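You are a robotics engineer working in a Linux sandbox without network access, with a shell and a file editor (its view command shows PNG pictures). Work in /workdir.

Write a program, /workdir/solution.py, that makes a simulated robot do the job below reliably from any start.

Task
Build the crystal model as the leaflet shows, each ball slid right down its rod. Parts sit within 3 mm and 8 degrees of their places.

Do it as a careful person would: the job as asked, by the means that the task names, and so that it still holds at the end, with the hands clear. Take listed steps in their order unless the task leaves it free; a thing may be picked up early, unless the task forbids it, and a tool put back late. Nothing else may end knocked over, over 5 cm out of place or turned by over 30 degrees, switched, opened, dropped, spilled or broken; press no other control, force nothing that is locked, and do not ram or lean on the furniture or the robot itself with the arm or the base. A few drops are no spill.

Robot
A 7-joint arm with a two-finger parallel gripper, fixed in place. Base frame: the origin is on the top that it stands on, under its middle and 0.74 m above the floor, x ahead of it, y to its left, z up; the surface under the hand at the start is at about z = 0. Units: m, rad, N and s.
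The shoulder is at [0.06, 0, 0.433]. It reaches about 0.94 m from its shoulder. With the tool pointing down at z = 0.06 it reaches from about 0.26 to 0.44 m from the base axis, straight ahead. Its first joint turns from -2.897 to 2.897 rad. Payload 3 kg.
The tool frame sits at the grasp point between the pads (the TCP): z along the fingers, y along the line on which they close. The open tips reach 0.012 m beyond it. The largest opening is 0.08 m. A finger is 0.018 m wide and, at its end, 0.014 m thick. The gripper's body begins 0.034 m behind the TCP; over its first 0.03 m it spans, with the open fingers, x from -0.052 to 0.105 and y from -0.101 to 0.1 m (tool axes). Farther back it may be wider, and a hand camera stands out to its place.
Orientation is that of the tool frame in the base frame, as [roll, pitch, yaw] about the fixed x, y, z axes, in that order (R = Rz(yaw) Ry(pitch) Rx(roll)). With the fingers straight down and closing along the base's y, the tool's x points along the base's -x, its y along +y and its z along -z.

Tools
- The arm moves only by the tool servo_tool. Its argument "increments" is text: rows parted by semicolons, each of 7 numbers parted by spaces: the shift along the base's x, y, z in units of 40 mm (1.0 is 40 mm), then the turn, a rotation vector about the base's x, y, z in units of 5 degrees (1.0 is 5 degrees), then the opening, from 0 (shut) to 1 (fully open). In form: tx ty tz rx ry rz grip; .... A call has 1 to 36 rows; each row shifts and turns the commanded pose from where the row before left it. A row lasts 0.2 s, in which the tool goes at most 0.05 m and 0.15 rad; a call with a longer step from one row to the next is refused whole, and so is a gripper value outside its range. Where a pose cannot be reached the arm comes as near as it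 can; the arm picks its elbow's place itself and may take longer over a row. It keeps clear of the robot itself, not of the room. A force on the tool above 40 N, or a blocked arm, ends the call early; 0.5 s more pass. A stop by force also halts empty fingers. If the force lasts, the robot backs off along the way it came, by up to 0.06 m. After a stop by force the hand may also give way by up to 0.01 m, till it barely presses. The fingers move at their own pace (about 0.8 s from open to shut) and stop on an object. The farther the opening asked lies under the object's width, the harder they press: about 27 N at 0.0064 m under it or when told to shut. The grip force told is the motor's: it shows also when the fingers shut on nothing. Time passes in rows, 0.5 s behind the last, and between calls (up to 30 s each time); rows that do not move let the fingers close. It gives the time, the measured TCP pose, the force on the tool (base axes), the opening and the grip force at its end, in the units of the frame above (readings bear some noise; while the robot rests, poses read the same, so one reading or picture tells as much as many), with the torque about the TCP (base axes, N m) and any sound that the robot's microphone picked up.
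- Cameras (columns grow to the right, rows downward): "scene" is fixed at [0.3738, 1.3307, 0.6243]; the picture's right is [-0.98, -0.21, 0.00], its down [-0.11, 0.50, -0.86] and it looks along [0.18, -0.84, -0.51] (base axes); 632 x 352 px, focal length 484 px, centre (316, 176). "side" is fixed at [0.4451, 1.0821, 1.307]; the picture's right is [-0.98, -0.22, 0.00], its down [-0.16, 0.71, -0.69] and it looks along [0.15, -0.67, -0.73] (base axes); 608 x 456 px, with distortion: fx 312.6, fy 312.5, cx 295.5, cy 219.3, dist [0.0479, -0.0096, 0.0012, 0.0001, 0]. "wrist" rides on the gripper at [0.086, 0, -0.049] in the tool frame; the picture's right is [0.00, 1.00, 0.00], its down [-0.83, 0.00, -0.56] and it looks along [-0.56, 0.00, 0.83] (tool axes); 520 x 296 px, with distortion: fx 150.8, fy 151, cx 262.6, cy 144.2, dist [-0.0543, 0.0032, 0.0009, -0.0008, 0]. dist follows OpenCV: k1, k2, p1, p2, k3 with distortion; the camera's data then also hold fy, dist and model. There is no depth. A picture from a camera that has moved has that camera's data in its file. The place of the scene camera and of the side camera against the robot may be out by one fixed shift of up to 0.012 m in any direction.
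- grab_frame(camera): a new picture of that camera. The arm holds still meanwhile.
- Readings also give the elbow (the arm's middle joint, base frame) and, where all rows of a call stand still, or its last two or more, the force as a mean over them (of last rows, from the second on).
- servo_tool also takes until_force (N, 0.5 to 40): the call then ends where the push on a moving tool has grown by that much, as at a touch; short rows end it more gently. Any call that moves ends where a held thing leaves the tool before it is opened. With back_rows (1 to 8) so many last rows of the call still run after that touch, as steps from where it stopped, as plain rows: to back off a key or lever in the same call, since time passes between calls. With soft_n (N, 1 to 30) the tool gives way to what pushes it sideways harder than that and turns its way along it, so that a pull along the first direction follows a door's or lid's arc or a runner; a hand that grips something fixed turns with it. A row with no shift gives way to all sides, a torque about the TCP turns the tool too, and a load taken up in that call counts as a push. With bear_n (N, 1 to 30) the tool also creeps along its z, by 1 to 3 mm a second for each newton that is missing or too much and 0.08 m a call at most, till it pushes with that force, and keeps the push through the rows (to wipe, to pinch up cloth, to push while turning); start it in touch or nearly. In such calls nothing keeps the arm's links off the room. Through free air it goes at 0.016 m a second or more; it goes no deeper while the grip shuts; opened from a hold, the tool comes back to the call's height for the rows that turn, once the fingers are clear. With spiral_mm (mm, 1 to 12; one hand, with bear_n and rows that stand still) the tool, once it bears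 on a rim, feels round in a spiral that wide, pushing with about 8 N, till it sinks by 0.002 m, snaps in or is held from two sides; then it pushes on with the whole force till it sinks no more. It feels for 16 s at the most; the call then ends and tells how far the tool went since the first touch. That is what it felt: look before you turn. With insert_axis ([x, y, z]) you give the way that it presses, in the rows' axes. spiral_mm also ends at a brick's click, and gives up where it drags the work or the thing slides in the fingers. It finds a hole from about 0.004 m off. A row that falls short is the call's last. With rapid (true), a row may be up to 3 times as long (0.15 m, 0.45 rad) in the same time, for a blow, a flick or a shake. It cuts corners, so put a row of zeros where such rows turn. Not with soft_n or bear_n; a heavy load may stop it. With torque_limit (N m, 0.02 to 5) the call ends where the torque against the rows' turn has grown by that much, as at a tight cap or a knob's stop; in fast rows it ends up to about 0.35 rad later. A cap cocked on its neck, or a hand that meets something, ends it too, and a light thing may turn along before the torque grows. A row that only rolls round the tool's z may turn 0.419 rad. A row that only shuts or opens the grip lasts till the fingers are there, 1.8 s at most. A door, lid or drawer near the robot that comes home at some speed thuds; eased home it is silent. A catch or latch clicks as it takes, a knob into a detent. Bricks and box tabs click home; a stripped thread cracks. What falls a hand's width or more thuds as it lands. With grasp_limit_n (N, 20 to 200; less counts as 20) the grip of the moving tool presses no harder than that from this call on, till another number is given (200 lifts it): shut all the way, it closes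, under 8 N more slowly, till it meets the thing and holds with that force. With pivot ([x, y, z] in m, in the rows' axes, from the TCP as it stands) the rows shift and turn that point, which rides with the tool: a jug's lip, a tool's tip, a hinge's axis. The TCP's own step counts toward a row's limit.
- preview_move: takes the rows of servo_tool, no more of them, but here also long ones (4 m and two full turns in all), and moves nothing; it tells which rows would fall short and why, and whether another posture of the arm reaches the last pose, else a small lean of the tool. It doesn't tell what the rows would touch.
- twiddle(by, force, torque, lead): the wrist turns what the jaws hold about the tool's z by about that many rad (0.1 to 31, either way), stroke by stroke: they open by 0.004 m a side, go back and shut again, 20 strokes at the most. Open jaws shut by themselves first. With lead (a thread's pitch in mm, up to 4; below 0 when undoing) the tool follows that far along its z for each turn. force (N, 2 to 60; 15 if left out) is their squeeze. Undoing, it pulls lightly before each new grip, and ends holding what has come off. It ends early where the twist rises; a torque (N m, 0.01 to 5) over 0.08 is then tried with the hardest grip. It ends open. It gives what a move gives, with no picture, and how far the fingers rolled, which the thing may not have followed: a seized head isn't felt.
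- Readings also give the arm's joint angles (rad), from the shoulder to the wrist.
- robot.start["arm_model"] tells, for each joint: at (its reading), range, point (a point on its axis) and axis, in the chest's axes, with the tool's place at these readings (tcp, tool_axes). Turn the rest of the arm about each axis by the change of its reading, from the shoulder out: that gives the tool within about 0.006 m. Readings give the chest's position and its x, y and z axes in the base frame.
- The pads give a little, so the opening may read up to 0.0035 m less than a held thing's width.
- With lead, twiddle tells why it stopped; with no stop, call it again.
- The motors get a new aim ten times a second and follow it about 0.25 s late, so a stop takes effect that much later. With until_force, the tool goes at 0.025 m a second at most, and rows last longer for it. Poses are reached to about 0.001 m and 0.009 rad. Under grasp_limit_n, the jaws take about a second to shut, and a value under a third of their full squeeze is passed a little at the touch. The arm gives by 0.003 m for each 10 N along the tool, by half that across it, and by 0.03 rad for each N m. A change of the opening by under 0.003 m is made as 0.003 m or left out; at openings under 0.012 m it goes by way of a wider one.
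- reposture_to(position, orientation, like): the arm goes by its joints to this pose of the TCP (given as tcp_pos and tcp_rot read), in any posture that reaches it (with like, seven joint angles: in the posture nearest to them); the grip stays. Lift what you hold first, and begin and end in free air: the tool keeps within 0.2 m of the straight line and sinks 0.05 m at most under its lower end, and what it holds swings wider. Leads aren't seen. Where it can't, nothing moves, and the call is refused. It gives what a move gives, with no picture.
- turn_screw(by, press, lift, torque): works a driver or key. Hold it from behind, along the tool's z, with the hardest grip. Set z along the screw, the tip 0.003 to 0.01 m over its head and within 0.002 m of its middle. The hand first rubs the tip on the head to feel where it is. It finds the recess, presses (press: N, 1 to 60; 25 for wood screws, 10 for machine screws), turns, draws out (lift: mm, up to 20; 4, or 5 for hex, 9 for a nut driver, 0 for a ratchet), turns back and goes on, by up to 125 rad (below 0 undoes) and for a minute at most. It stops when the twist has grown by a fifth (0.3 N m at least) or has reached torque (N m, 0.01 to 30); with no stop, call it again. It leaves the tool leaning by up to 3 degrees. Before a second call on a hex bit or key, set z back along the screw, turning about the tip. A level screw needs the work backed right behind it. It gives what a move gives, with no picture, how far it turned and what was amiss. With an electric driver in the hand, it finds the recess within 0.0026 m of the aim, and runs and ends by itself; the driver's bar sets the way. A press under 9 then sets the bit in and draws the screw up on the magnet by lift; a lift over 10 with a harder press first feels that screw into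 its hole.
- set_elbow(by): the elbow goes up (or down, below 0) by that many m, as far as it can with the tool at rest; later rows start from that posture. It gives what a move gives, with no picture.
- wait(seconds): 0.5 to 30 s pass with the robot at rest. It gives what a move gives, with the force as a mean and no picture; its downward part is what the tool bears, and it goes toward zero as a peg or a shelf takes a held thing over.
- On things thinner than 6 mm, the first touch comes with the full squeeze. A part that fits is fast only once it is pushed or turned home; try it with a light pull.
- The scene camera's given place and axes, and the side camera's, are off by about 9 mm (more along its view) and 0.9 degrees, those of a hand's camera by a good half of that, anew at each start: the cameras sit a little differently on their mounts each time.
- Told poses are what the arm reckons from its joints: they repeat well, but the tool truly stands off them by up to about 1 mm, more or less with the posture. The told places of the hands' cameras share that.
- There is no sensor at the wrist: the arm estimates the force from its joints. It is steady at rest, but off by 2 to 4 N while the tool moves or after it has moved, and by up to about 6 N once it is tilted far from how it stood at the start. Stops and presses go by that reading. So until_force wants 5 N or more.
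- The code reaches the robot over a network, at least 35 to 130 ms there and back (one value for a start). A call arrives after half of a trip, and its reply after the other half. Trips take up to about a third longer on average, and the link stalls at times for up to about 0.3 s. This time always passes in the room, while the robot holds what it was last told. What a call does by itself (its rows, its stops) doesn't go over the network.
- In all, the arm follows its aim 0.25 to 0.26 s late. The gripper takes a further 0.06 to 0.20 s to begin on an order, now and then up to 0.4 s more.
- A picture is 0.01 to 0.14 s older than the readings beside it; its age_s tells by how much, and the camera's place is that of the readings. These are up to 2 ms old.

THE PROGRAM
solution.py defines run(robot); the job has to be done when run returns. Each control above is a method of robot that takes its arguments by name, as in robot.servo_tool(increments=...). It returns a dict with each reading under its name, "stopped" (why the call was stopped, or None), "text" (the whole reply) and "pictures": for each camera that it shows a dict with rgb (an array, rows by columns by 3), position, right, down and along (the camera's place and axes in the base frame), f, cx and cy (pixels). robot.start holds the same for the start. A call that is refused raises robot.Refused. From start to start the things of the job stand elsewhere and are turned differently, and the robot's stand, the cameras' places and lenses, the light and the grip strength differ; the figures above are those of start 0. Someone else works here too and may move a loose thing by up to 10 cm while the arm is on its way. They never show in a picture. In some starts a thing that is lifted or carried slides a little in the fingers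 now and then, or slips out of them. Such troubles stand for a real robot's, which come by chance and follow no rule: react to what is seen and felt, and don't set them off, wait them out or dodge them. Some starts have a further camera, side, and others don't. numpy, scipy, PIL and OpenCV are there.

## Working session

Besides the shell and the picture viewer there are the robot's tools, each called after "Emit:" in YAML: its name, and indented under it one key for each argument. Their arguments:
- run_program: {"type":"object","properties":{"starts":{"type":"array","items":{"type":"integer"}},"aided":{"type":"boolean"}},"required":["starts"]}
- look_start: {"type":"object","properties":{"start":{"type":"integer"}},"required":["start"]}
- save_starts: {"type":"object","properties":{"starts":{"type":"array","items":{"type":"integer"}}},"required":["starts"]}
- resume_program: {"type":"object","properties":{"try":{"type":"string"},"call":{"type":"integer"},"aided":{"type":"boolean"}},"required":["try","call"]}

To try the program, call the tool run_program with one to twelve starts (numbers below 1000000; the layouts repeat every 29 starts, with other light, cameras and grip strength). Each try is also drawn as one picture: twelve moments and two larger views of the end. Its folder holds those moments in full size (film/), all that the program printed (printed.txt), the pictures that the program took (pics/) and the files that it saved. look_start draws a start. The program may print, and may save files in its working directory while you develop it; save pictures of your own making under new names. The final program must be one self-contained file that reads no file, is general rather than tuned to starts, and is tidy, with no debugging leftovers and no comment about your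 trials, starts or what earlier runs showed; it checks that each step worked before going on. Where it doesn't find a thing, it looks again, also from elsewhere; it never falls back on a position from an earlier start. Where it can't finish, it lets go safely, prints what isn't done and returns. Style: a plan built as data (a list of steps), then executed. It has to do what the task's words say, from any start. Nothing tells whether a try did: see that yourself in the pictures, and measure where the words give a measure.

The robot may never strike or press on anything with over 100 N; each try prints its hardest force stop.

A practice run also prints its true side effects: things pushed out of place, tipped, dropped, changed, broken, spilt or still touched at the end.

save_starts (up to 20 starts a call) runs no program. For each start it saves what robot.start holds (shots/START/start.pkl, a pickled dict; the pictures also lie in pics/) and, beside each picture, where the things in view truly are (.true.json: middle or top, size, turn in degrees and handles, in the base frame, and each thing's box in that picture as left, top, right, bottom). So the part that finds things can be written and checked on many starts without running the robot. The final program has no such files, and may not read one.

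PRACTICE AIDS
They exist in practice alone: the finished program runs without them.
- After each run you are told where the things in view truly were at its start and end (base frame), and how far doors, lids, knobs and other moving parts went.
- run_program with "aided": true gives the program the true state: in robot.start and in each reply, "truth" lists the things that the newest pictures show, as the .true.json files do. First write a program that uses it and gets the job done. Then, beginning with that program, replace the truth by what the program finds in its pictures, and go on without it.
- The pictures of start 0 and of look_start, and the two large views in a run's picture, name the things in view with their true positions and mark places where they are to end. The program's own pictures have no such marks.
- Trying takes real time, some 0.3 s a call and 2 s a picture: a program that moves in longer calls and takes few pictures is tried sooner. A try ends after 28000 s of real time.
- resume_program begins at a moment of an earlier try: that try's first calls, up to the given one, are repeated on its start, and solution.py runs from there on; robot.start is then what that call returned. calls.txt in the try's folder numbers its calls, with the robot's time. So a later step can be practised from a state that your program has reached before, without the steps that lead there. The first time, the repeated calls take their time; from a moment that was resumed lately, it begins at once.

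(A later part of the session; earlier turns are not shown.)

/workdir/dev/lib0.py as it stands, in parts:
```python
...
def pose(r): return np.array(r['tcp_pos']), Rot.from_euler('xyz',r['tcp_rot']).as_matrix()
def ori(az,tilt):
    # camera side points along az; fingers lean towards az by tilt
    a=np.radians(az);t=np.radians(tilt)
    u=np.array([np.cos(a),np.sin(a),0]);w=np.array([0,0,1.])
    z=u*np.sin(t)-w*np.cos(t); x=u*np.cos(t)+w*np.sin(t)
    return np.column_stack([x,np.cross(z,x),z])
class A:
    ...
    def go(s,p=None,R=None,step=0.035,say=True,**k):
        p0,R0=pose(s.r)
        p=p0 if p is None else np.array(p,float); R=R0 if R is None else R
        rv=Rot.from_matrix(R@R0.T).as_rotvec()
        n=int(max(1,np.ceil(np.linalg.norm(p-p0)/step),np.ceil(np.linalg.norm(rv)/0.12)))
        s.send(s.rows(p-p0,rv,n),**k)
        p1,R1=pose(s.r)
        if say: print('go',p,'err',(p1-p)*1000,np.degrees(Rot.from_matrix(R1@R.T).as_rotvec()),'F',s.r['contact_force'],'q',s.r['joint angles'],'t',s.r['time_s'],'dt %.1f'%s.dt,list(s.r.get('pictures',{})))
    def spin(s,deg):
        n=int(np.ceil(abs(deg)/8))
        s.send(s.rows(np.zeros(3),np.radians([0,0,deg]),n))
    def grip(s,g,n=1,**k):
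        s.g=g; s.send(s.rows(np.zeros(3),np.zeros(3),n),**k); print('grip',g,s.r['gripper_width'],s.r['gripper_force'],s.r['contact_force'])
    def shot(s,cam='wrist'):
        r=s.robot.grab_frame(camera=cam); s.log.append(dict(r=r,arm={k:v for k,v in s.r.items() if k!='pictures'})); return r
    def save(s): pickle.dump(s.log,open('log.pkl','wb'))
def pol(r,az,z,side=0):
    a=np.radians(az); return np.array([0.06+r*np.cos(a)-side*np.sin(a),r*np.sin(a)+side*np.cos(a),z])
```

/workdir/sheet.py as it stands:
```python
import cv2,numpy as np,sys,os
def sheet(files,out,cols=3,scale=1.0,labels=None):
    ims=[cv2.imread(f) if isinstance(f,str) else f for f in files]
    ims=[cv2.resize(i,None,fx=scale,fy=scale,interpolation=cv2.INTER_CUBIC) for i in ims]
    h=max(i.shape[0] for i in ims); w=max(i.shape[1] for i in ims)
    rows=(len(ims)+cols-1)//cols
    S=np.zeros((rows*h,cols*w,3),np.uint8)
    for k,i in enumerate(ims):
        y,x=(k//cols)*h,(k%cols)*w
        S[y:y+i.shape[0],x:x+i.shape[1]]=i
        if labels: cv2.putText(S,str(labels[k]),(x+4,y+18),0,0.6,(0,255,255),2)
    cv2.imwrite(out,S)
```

View /workdir/pics/a.png

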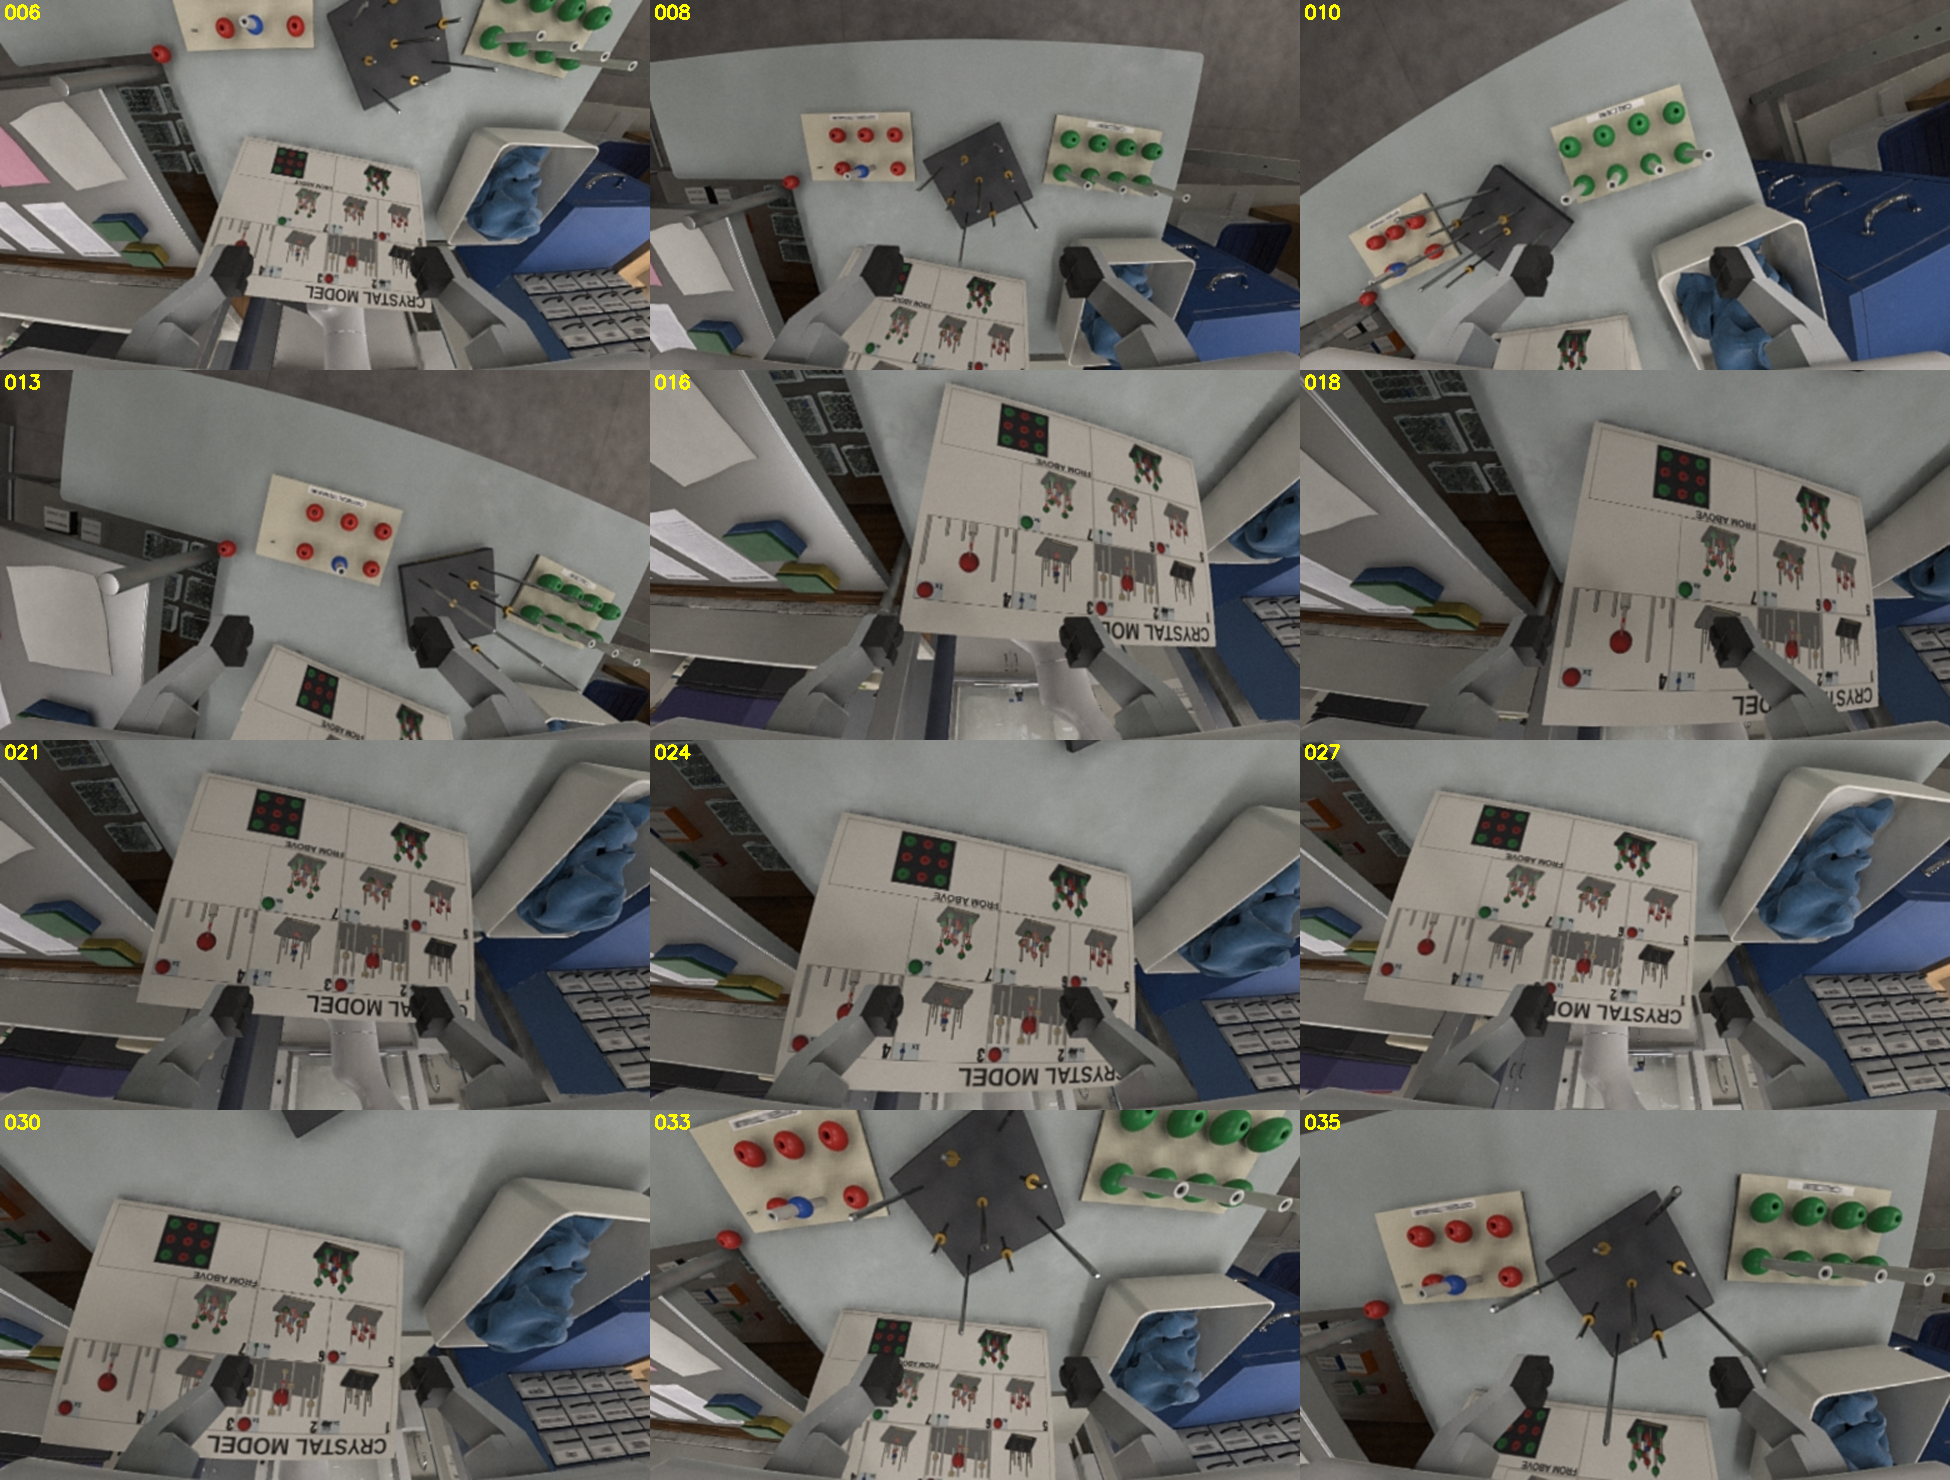

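```bash
cd /workdir; python3 -c "
from sheet import *
d='runs/003_start0/pics/'
a=cv2.imread(d+'018_wrist.png')[::-1,::-1][5:260,45:335]
b=cv2.imread(d+'024_wrist.png')[::-1,::-1][5:260,120:425]
sheet([a,b],'pics/a.png',cols=2,scale=3.2)
sheet([d+'035_wrist.png',d+'041_wrist.png'],'pics/b.png',cols=1,scale=2.8)
"
```

```text
(no output)
```

View /workdir/pics/a.png

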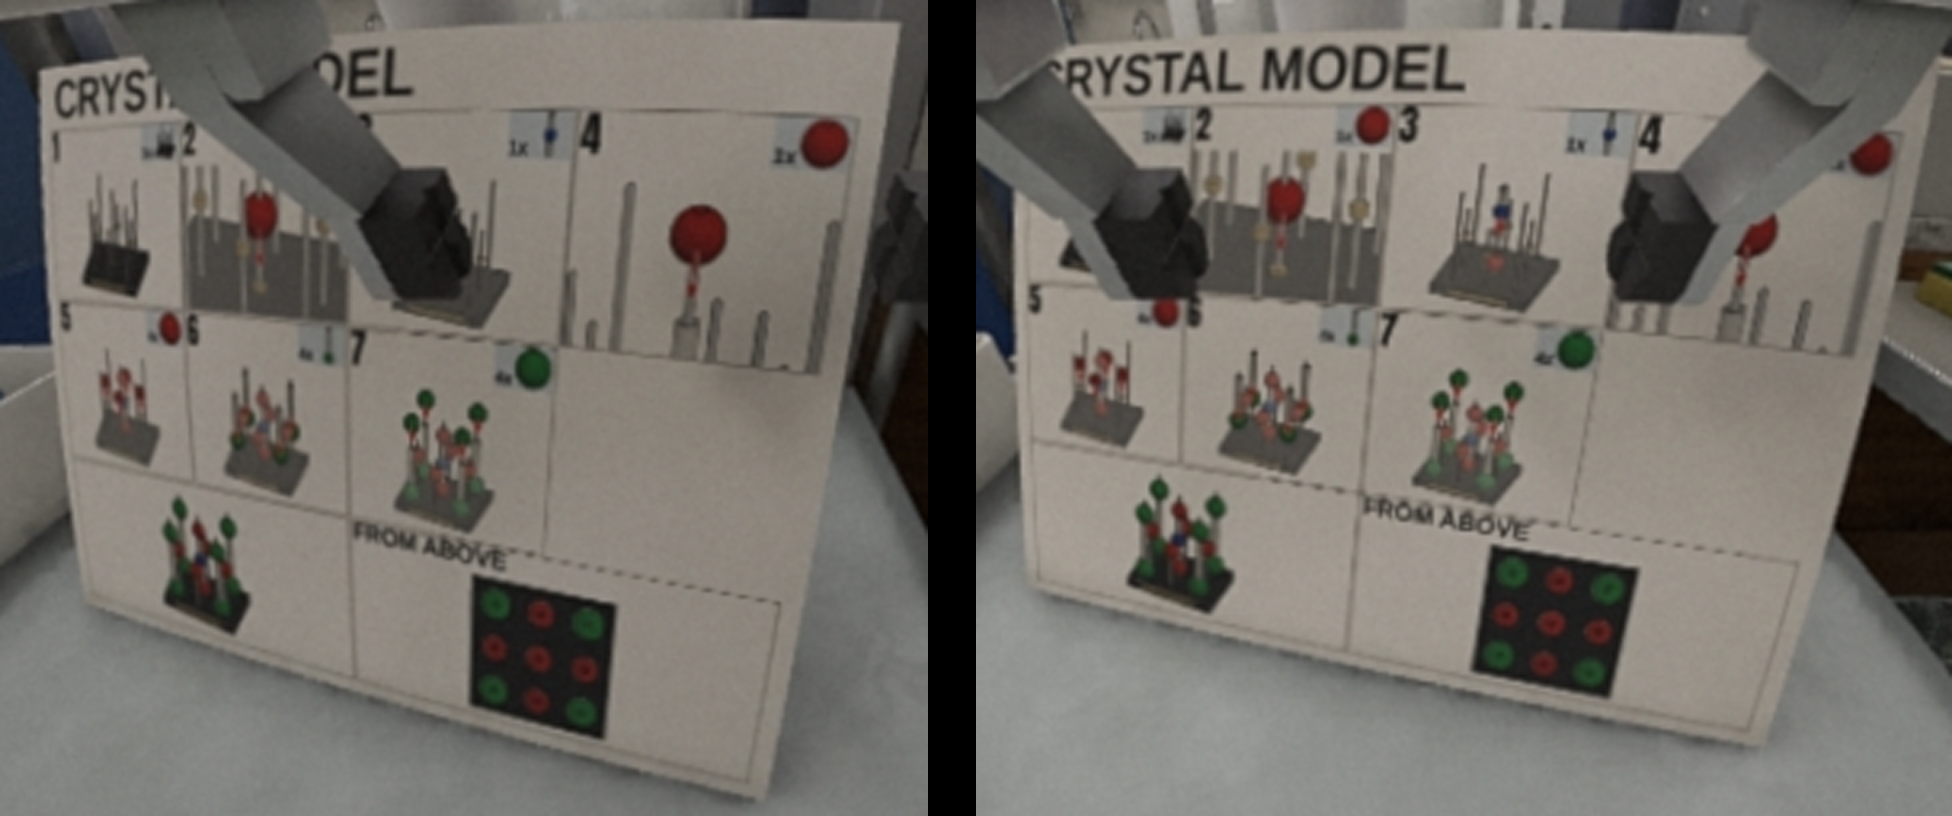

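View /workdir/pics/b.png

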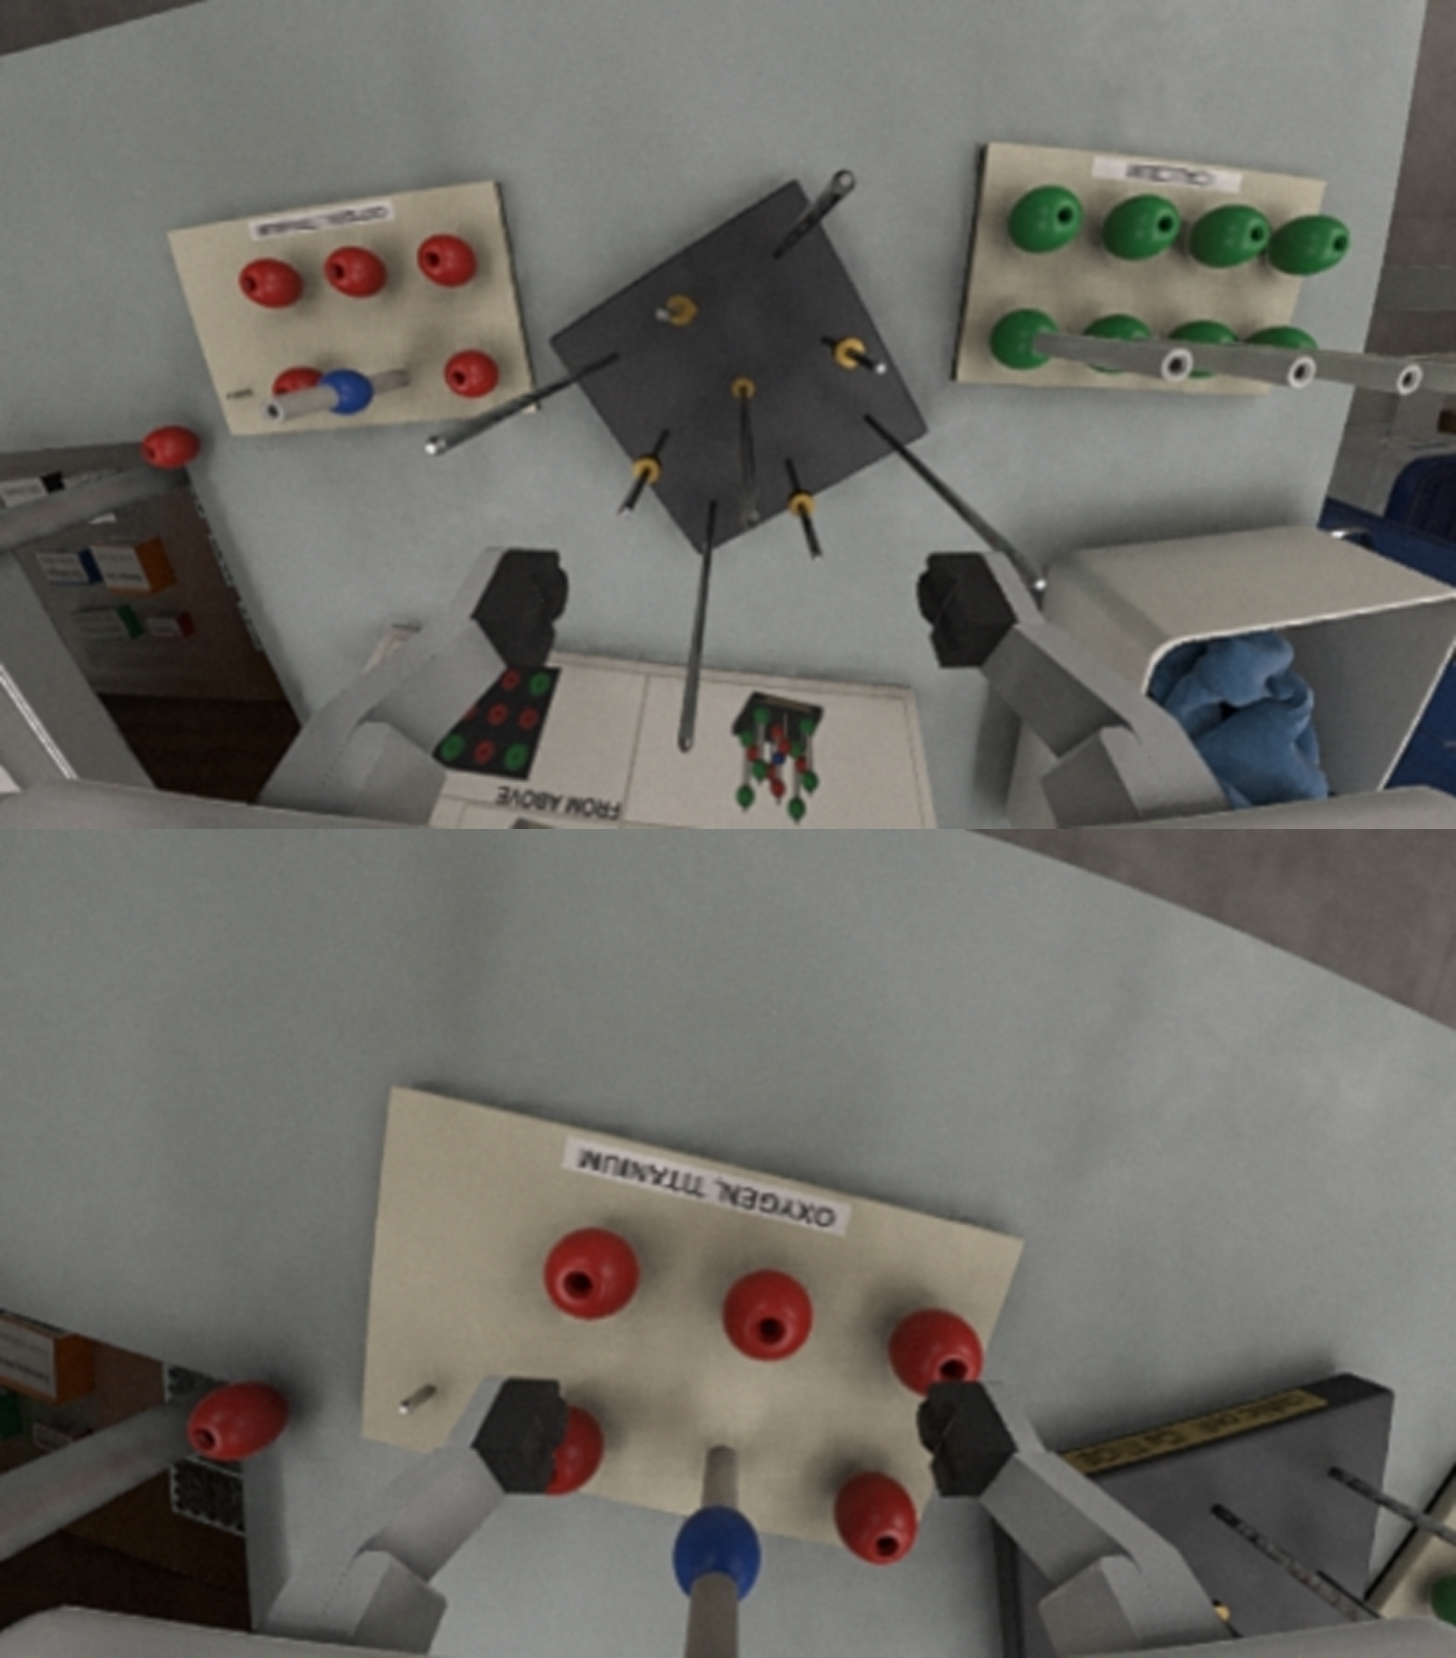

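View /workdir/runs/003_start0/film.png

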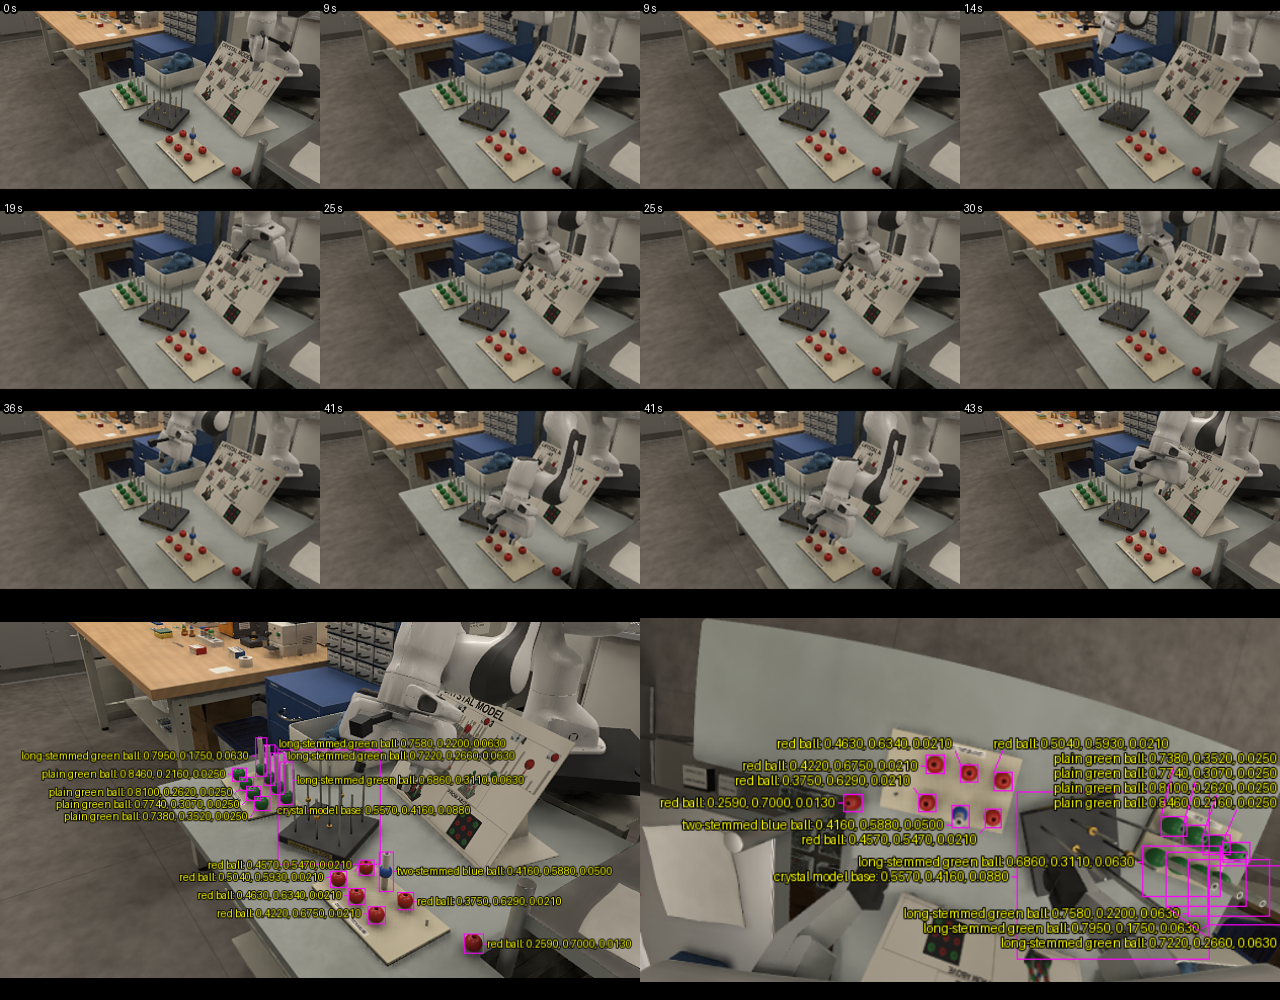

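```bash
cd /workdir; python3 -c "
import pickle,os,numpy as np
from scipy.spatial.transform import Rotation as Rot
np.set_printoptions(precision=3,suppress=True,linewidth=200)
for i in sorted(int(d) for d in os.listdir('shots')):
    s=pickle.load(open(f'shots/{i}/start.pkl','rb'))
    R=Rot.from_euler('xyz',s['tcp_rot']).as_matrix();p=np.array(s['tcp_pos']);c=s['pictures']['wrist'];sc=s['pictures']['scene']
    print(i,R.T@(c['position']-p),R.T@c['along'],R.T@c['right'],c['f'],c['rgb'].shape[:2],c.get('dist')[:1],s['chest position'][2],s['arm_model']['point'][0][:2],'|',sc['position'],sc['f'])
"
cat dev/lib0.py > solution.py; cat >> solution.py <<'E'
def run(robot):
    a=A(robot)
    p,R=pose(a.r)
    a.go(p+[0,0,0.13])
    c=robot.start['pictures']['scene']
    a.go(pol(0.55,70,0.42),ori(250,0))
    P=np.array([0.42,0.70,0.30])
    a.go(P,ori(260,0)); a.shot('scene')
    for k in range(6):
        a.spin(45); a.shot('scene')
    a.go(P,ori(80,0))
    a.go(pol(0.85,66,0.42),ori(85,55)); a.shot('scene')
    a.go(pol(0.85,66,0.42),ori(85,90)); a.shot('scene')
    a.grip(0.4);a.shot('scene');a.shot()
    a.grip(0.0);a.shot('scene');a.shot()
    a.save()
E
```

```text
0 [ 0.085 -0.    -0.049] [-0.563 -0.002  0.827] [-0.002  1.     0.001] 150.8 (296, 520) [-0.054] 0.433 [0.06, 0.0] | [0.374 1.331 0.624] 483.6
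1 [ 0.087  0.001 -0.049] [-0.561  0.     0.828] [-0.001  1.    -0.001] 150.8 (296, 520) [-0.054] 0.4329 [0.06, 0.0] | [ 0.391 -0.641  0.695] 197.0
2 [ 0.087  0.    -0.049] [-0.562 -0.001  0.827] [-0.002  1.    -0.   ] 150.8 (296, 520) [-0.054] 0.4329 [0.06, 0.0] | [1.039 1.83  0.704] 483.6
3 [ 0.086  0.001 -0.048] [-0.562 -0.001  0.827] [0.    1.    0.001] 150.8 (296, 520) [-0.054] 0.433 [0.06, 0.0] | [0.966 1.489 1.159] 412.2
4 [ 0.088  0.    -0.048] [-0.564 -0.001  0.826] [-0.001  1.     0.   ] 150.8 (296, 520) [-0.054] 0.4332 [0.06, 0.0] | [1.055 1.741 0.985] 483.6
5 [ 0.086 -0.001 -0.049] [-0.563  0.     0.826] [0.002 1.    0.001] 150.8 (296, 520) [-0.054] 0.433 [0.06, 0.0] | [0.089 1.383 1.464] 442.3
6 [ 0.085  0.001 -0.049] [-0.563 -0.001  0.827] [-0.     1.     0.001] 150.8 (296, 520) [-0.054] 0.4331 [0.06, 0.0] | [1.405 1.28  1.295] 472.1
8 [ 0.087  0.001 -0.048] [-0.564 -0.001  0.826] [-0.     1.     0.001] 150.8 (296, 520) [-0.054] 0.4331 [0.06, 0.0] | [1.688 1.176 1.353] 446.5
9 [ 0.087  0.001 -0.048] [-0.564  0.     0.826] [-0.001  1.    -0.001] 150.8 (296, 520) [-0.054] 0.4329 [0.06, 0.0] | [1.146 0.171 1.347] 268.8
10 [ 0.087  0.    -0.048] [-0.563 -0.001  0.827] [-0.001  1.     0.   ] 150.8 (296, 520) [-0.054] 0.4331 [0.06, 0.0] | [1.681 1.154 1.3  ] 478.1
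11 [ 0.086  0.001 -0.048] [-0.562  0.002  0.827] [ 0.001  1.    -0.001] 150.8 (296, 520) [-0.054] 0.4331 [0.06, 0.0] | [0.724 1.472 0.686] 483.6
12 [ 0.086 -0.001 -0.049] [-0.563  0.     0.827] [0.001 1.    0.   ] 150.8 (296, 520) [-0.054] 0.4327 [0.06, 0.0] | [ 0.395 -0.488  0.695] 232.6
13 [ 0.085 -0.    -0.048] [-0.562 -0.001  0.827] [-0.001  1.     0.   ] 150.8 (296, 520) [-0.054] 0.4331 [0.06, 0.0] | [-0.332  1.663  0.693] 483.6
14 [ 0.087  0.001 -0.049] [-0.562  0.     0.827] [-0.001  1.    -0.001] 150.8 (296, 520) [-0.054] 0.433 [0.06, 0.0] | [0.384 1.078 1.433] 232.8
15 [ 0.086  0.001 -0.048] [-0.562 -0.002  0.827] [-0.001  1.     0.002] 150.8 (296, 520) [-0.054] 0.433 [0.06, 0.0] | [ 4.425 -0.198  1.266] 483.6
16 [ 0.085 -0.    -0.048] [-0.564 -0.     0.826] [0.    1.    0.001] 150.8 (296, 520) [-0.054] 0.4332 [0.06, 0.0] | [1.041 1.269 1.108] 398.5
17 [ 0.086 -0.001 -0.048] [-0.563  0.001  0.826] [ 0.001  1.    -0.001] 150.8 (296, 520) [-0.054] 0.4328 [0.06, 0.0] | [0.496 1.928 1.393] 444.7
18 [ 0.087 -0.001 -0.049] [-0.561 -0.     0.828] [-0.001  1.    -0.   ] 150.8 (296, 520) [-0.054] 0.4331 [0.06, 0.0] | [0.393 1.546 0.827] 483.6
19 [ 0.086 -0.001 -0.049] [-0.561 -0.     0.828] [-0.002  1.    -0.001] 150.8 (296, 520) [-0.054] 0.433 [0.06, 0.0] | [-0.226  1.34   1.22 ] 397.4
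20 [ 0.085 -0.001 -0.049] [-0.562  0.     0.827] [0.001 1.    0.001] 150.8 (296, 520) [-0.054] 0.4332 [0.06, 0.0] | [1.599 1.2   1.286] 454.8
21 [ 0.087 -0.    -0.049] [-0.56   0.     0.829] [-0.001  1.    -0.001] 150.8 (296, 520) [-0.054] 0.433 [0.06, 0.0] | [0.207 1.202 0.853] 373.3
22 [ 0.086 -0.001 -0.049] [-0.562  0.     0.827] [ 0.  1. -0.] 150.8 (296, 520) [-0.054] 0.433 [0.06, 0.0] | [2.058 0.546 1.329] 483.6
23 [ 0.085 -0.001 -0.048] [-0.562 -0.001  0.827] [0.    1.    0.001] 150.8 (296, 520) [-0.054] 0.4329 [0.06, 0.0] | [0.416 0.641 0.699] 230.1
24 [ 0.087  0.    -0.048] [-0.562 -0.     0.827] [-0.  1. -0.] 150.8 (296, 520) [-0.054] 0.4331 [0.06, 0.0] | [1.908 1.056 1.197] 483.6
25 [ 0.085 -0.    -0.048] [-0.562 -0.001  0.827] [0.    1.    0.002] 150.8 (296, 520) [-0.054] 0.433 [0.06, 0.0] | [1.168 0.755 0.713] 456.5
26 [ 0.087  0.    -0.049] [-0.562  0.001  0.827] [-0.001  1.    -0.002] 150.8 (296, 520) [-0.054] 0.433 [0.06, 0.0] | [1.145 0.227 1.542] 223.7
27 [ 0.087 -0.    -0.049] [-0.563  0.     0.826] [0.001 1.    0.   ] 150.8 (296, 520) [-0.054] 0.433 [0.06, 0.0] | [0.22  0.976 1.513] 245.1
28 [ 0.086  0.001 -0.049] [-0.563 -0.001  0.827] [-0.001  1.     0.   ] 150.8 (296, 520) [-0.054] 0.4332 [0.06, 0.0] | [0.65  1.134 0.658] 442.4
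36 [ 0.087 -0.001 -0.049] [-0.562 -0.     0.828] [0. 1. 0.] 150.8 (296, 520) [-0.054] 0.4329 [0.06, 0.0] | [0.051 1.291 0.601] 483.6
```

Emit:
run_program:
  starts: [0]

```text
start 0: the program ran to its end; ended at 26 s after 27 calls; force stops 0; side effects: none; picture: runs/004_start0/film.png
truly, at the start (base frame, m): crystal model base middle [0.557, 0.416, 0.088], turned 162.0 degrees; long-stemmed green ball middle [0.795, 0.175, 0.063], turned 129.0 degrees; plain green ball middle [0.846, 0.216, 0.025], turned 129.0 degrees; long-stemmed green ball middle [0.758, 0.22, 0.063], turned 129.0 degrees; plain green ball middle [0.81, 0.262, 0.025], turned 129.0 degrees; long-stemmed green ball middle [0.722, 0.266, 0.063], turned 129.0 degrees; plain green ball middle [0.774, 0.307, 0.025], turned 129.0 degrees; long-stemmed green ball middle [0.686, 0.311, 0.063], turned 129.0 degrees; plain green ball middle [0.738, 0.352, 0.025], turned 129.0 degrees; red ball middle [0.457, 0.547, 0.021], turned 135.0 degrees; red ball middle [0.375, 0.629, 0.021], turned 135.0 degrees; red ball middle [0.259, 0.7, 0.013], turned 29.0 degrees; red ball middle [0.504, 0.593, 0.021], turned 135.0 degrees; red ball middle [0.463, 0.634, 0.021], turned 135.0 degrees; red ball middle [0.422, 0.675, 0.021], turned 135.0 degrees; two-stemmed blue ball middle [0.416, 0.588, 0.05], turned 135.0 degrees
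truly, at the end (base frame, m): crystal model base middle [0.557, 0.416, 0.088], turned 162.0 degrees; long-stemmed green ball middle [0.795, 0.175, 0.063], turned 129.0 degrees; plain green ball middle [0.846, 0.216, 0.025], turned 129.0 degrees; long-stemmed green ball middle [0.758, 0.22, 0.063], turned 129.0 degrees; plain green ball middle [0.81, 0.262, 0.025], turned 129.0 degrees; long-stemmed green ball middle [0.722, 0.266, 0.063], turned 129.0 degrees; plain green ball middle [0.774, 0.307, 0.025], turned 129.0 degrees; long-stemmed green ball middle [0.686, 0.311, 0.063], turned 129.0 degrees; plain green ball middle [0.738, 0.352, 0.025], turned 129.0 degrees; red ball middle [0.457, 0.547, 0.021], turned 135.0 degrees; red ball middle [0.375, 0.629, 0.021], turned 135.0 degrees; red ball middle [0.259, 0.7, 0.013], turned 29.0 degrees; red ball middle [0.504, 0.593, 0.021], turned 135.0 degrees; red ball middle [0.463, 0.634, 0.021], turned 135.0 degrees; red ball middle [0.422, 0.675, 0.021], turned 135.0 degrees; two-stemmed blue ball middle [0.416, 0.588, 0.05], turned 135.0 degrees
go [0.2249 0.4209 0.4211] err [-0.3 -0.4  0.5] [0. 0. 0.] F [1.7, -1.4, -0.1] q [1.134, -0.278, 0.059, 2.4, 0.019, 1.016, 1.182] t 1.4 dt 1.0 []
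go [0.2481 0.5168 0.42  ] err [-0.8111  1.0691 -0.2   ] [-0.2372 -0.3155 -0.1221] F [0.7, 0.4, 0.0] q [1.182, 0.023, 0.044, 2.072, -0.009, 1.051, 0.01] t 4.2 dt 1.9 []
go [0.42 0.7  0.3 ] err [ 0.9 -0.5 -1. ] [ 0.0864  0.4847 -0.2103] F [0.3, -1.3, 0.2] q [1.098, 0.979, -0.01, 0.89, 0.019, 1.274, -0.307] t 6.5 dt 1.7 []
go [0.42 0.7  0.3 ] err [-0.2 -0.4  0. ] [-0.0159 -0.0899 -0.0151] F [2.5, -1.3, -0.8] q [0.602, 1.48, 1.625, 0.826, -1.543, 1.672, -3.107] t 19.2 dt 1.1 []
go [0.4057 0.7765 0.42  ] err [-0.3261 -0.8136 -0.2   ] [ 0.0994 -0.2258 -0.2254] F [-1.3, -2.6, -0.2] q [0.291, 1.447, 1.511, 1.321, -1.627, 0.593, -2.913] t 21.6 dt 1.6 []
go [0.4057 0.7765 0.42  ] err [ 0.7739 -0.0136 -0.1   ] [ 0.12   -0.1814  0.2328] F [-0.2, 0.2, -0.3] q [0.396, 1.737, 1.609, 1.047, -2.429, -0.068, -2.449] t 23.5 dt 1.2 []
grip 0.4 0.0322 0.1 [-0.3, -1.1, -0.2]
grip 0.0 0.0 20.6 [-0.4, -1.1, -0.1]
```

```bash
cd /workdir; python3 -c "
from sheet import *
import pickle
L=pickle.load(open('runs/004_start0/log.pkl','rb'))
ims=[]
for l in L:
    for k,c in l['r']['pictures'].items():
        if k=='scene':
            d=np.array(l['arm']['tcp_pos'])-c['position']
            u=c['cx']+c['f']*d@c['right']/(d@c['along']);v=c['cy']+c['f']*d@c['down']/(d@c['along'])
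            print(u,v,l['arm']['joint angles'])
            ims.append(c['rgb'][:200,int(u)-130:int(u)+130,::-1])
sheet(ims,'pics/a.png',cols=4,scale=1.9)
"
```

```text
377.1362673699821 150.366225640298 [1.098, 0.979, -0.01, 0.89, 0.019, 1.274, -0.307]
377.2616160030352 150.25949564867923 [1.038, 0.988, 0.11, 0.878, -0.094, 1.285, -1.056]
377.21499099333664 149.94751497794957 [0.983, 1.004, 0.229, 0.86, -0.201, 1.304, -1.808]
377.422496978824 150.0891776107442 [0.927, 1.011, 0.342, 0.873, -0.304, 1.304, -2.557]
376.8069483291348 149.63298638348698 [0.874, 1.023, 0.452, 0.88, -0.407, 1.306, -3.313]
376.79551797355725 149.77457802336602 [0.6, 1.501, 1.665, 0.829, -1.588, 1.688, -3.649]
377.3352617435804 149.7381778062006 [0.602, 1.499, 1.663, 0.829, -1.588, 1.688, -3.649]
389.7478730341627 90.42504129386484 [0.291, 1.447, 1.511, 1.321, -1.627, 0.593, -2.913]
388.76914643682306 90.50757411988852 [0.396, 1.737, 1.609, 1.047, -2.429, -0.068, -2.449]
389.1512545457347 90.96773789084568 [0.396, 1.737, 1.607, 1.047, -2.426, -0.07, -2.45]
389.06695374372447 90.96134770967213 [0.396, 1.737, 1.607, 1.047, -2.426, -0.07, -2.45]
```

View /workdir/pics/a.png

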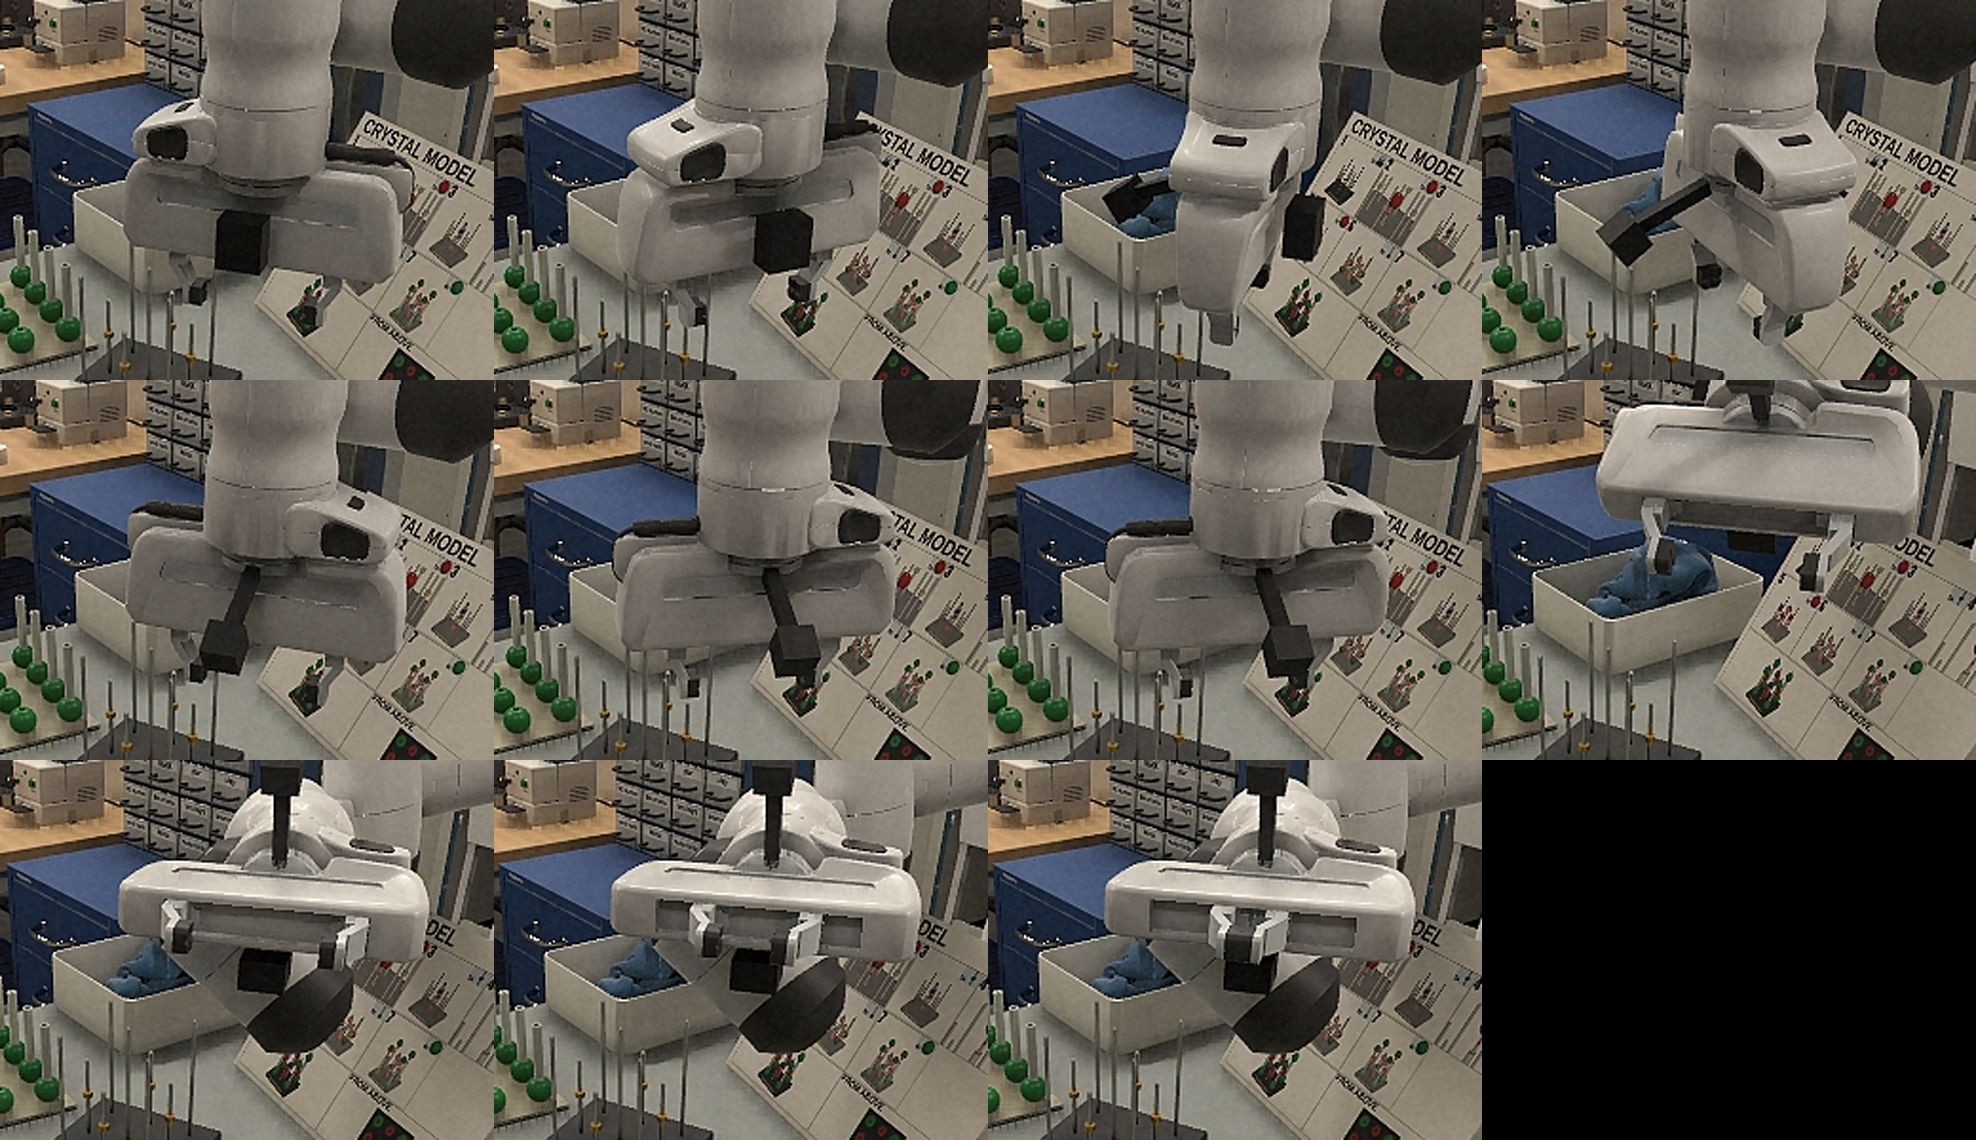

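```bash
cd /workdir
cat > dev/geo.py <<'E'
import numpy as np,cv2,json,pickle
np.set_printoptions(precision=4,suppress=True,linewidth=160)
def load(f):
    c=json.load(open(f+'.json')); c['rgb']=cv2.imread(f+'.png')[:,:,::-1]; return c
def ray(c,uv):
    K=np.array([[c['f'],0,c['cx']],[0,c.get('fy',c['f']),c['cy']],[0,0,1]])
    n=cv2.undistortPointsIter(np.array(uv,float).reshape(-1,1,2),K,np.array(c.get('dist',[0]*5),float),None,None,(3,50,1e-9)).reshape(-1,2)
    d=n[:,:1]*np.array(c['right'])+n[:,1:]*np.array(c['down'])+np.array(c['along'])
    return d/np.linalg.norm(d,axis=1,keepdims=True)
def proj(c,P):
    d=np.array(P,float)-c['position'];z=d@np.array(c['along']);x=d@np.array(c['right'])/z;y=d@np.array(c['down'])/z
    k1,k2,p1,p2,k3=c.get('dist',[0]*5);r=x*x+y*y;s=1+k1*r+k2*r*r
    return np.stack([c['cx']+c['f']*(x*s+2*p1*x*y+p2*(r+2*x*x)),c['cy']+c.get('fy',c['f'])*(y*s+p1*(r+2*y*y)+2*p2*x*y)],-1)
def tri(obs):
    A=np.zeros((3,3));b=np.zeros(3)
    for c,uv in obs:
        d=ray(c,uv)[0];M=np.eye(3)-np.outer(d,d);A+=M;b+=M@c['position']
    return np.linalg.solve(A,b)
def onz(c,uv,z):
    d=ray(c,uv)[0];return c['position']+d*(z-c['position'][2])/d[2]
E
python3 -c "
import sys;sys.path.insert(0,'dev')
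from geo import *
d='runs/003_start0/pics/'
s=load(d+'000_scene');a=load(d+'013_wrist');b=load(d+'006_wrist');w=load(d+'000_wrist');sd=load(d+'000_side')
print('post',tri([(a,(88,170)),(b,(50,68)),(s,(520,259)),(w,(478,110))]))
print('cart corner',tri([(s,(526,283)),(w,(446,92))]))
for uv in [(50,103),(62,0)]: print('table',onz(a,uv,0))
e=load(d+'008_wrist');print('table',onz(e,(442,43),0),onz(e,(115,145),0),onz(e,(140,235),0))
"
cat dev/lib0.py > solution.py; cat >> solution.py <<'E'
def run(robot):
    a=A(robot)
    T=robot.start['truth']
    b=[t for t in T if 'base' in t['name']][0]['centre']
    az=np.degrees(np.arctan2(b[1],b[0]-0.06)); rb=np.hypot(b[0]-0.06,b[1])
    p,R=pose(a.r)
    go=lambda *x:a.go(*x,say=False)
    go([p[0],p[1],0.42]);a.shot()
    go(pol(0.55,az,0.42),ori(az+180,0));a.shot()
    a.spin(180)
    go(pol(0.70,az,0.36),ori(az,25));a.shot()
    go(pol(0.73,az+24,0.30),ori(az+35,25));a.shot()
    go(pol(0.70,az+20,0.27),ori(az-45,25));a.shot()
    go(pol(0.70,az-22,0.26),ori(az-85,15));a.shot()
    go(pol(0.73,az-22,0.24),ori(az-15,30));a.shot()
    go(pol(rb+0.03,az,0.24),ori(az,30));a.shot()
    go(pol(rb,az,0.22),ori(az-80,20));a.shot()
    go(pol(rb,az,0.22),ori(az-170,5));a.shot()
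    go(pol(rb,az,0.22),ori(az-90,5))
    go(pol(rb,az,0.21),ori(az+10,5));a.shot()
    a.save()
E
```

```text
post [0.2024 0.723  0.1557]
cart corner [0.1869 0.7215 0.1101]
table [0.0158 0.959  0.    ]
table [0.1876 1.1257 0.    ]
table [1.0703 0.2748 0.    ] [0.2566 0.7077 0.    ] [0.035  0.4811 0.    ]
```

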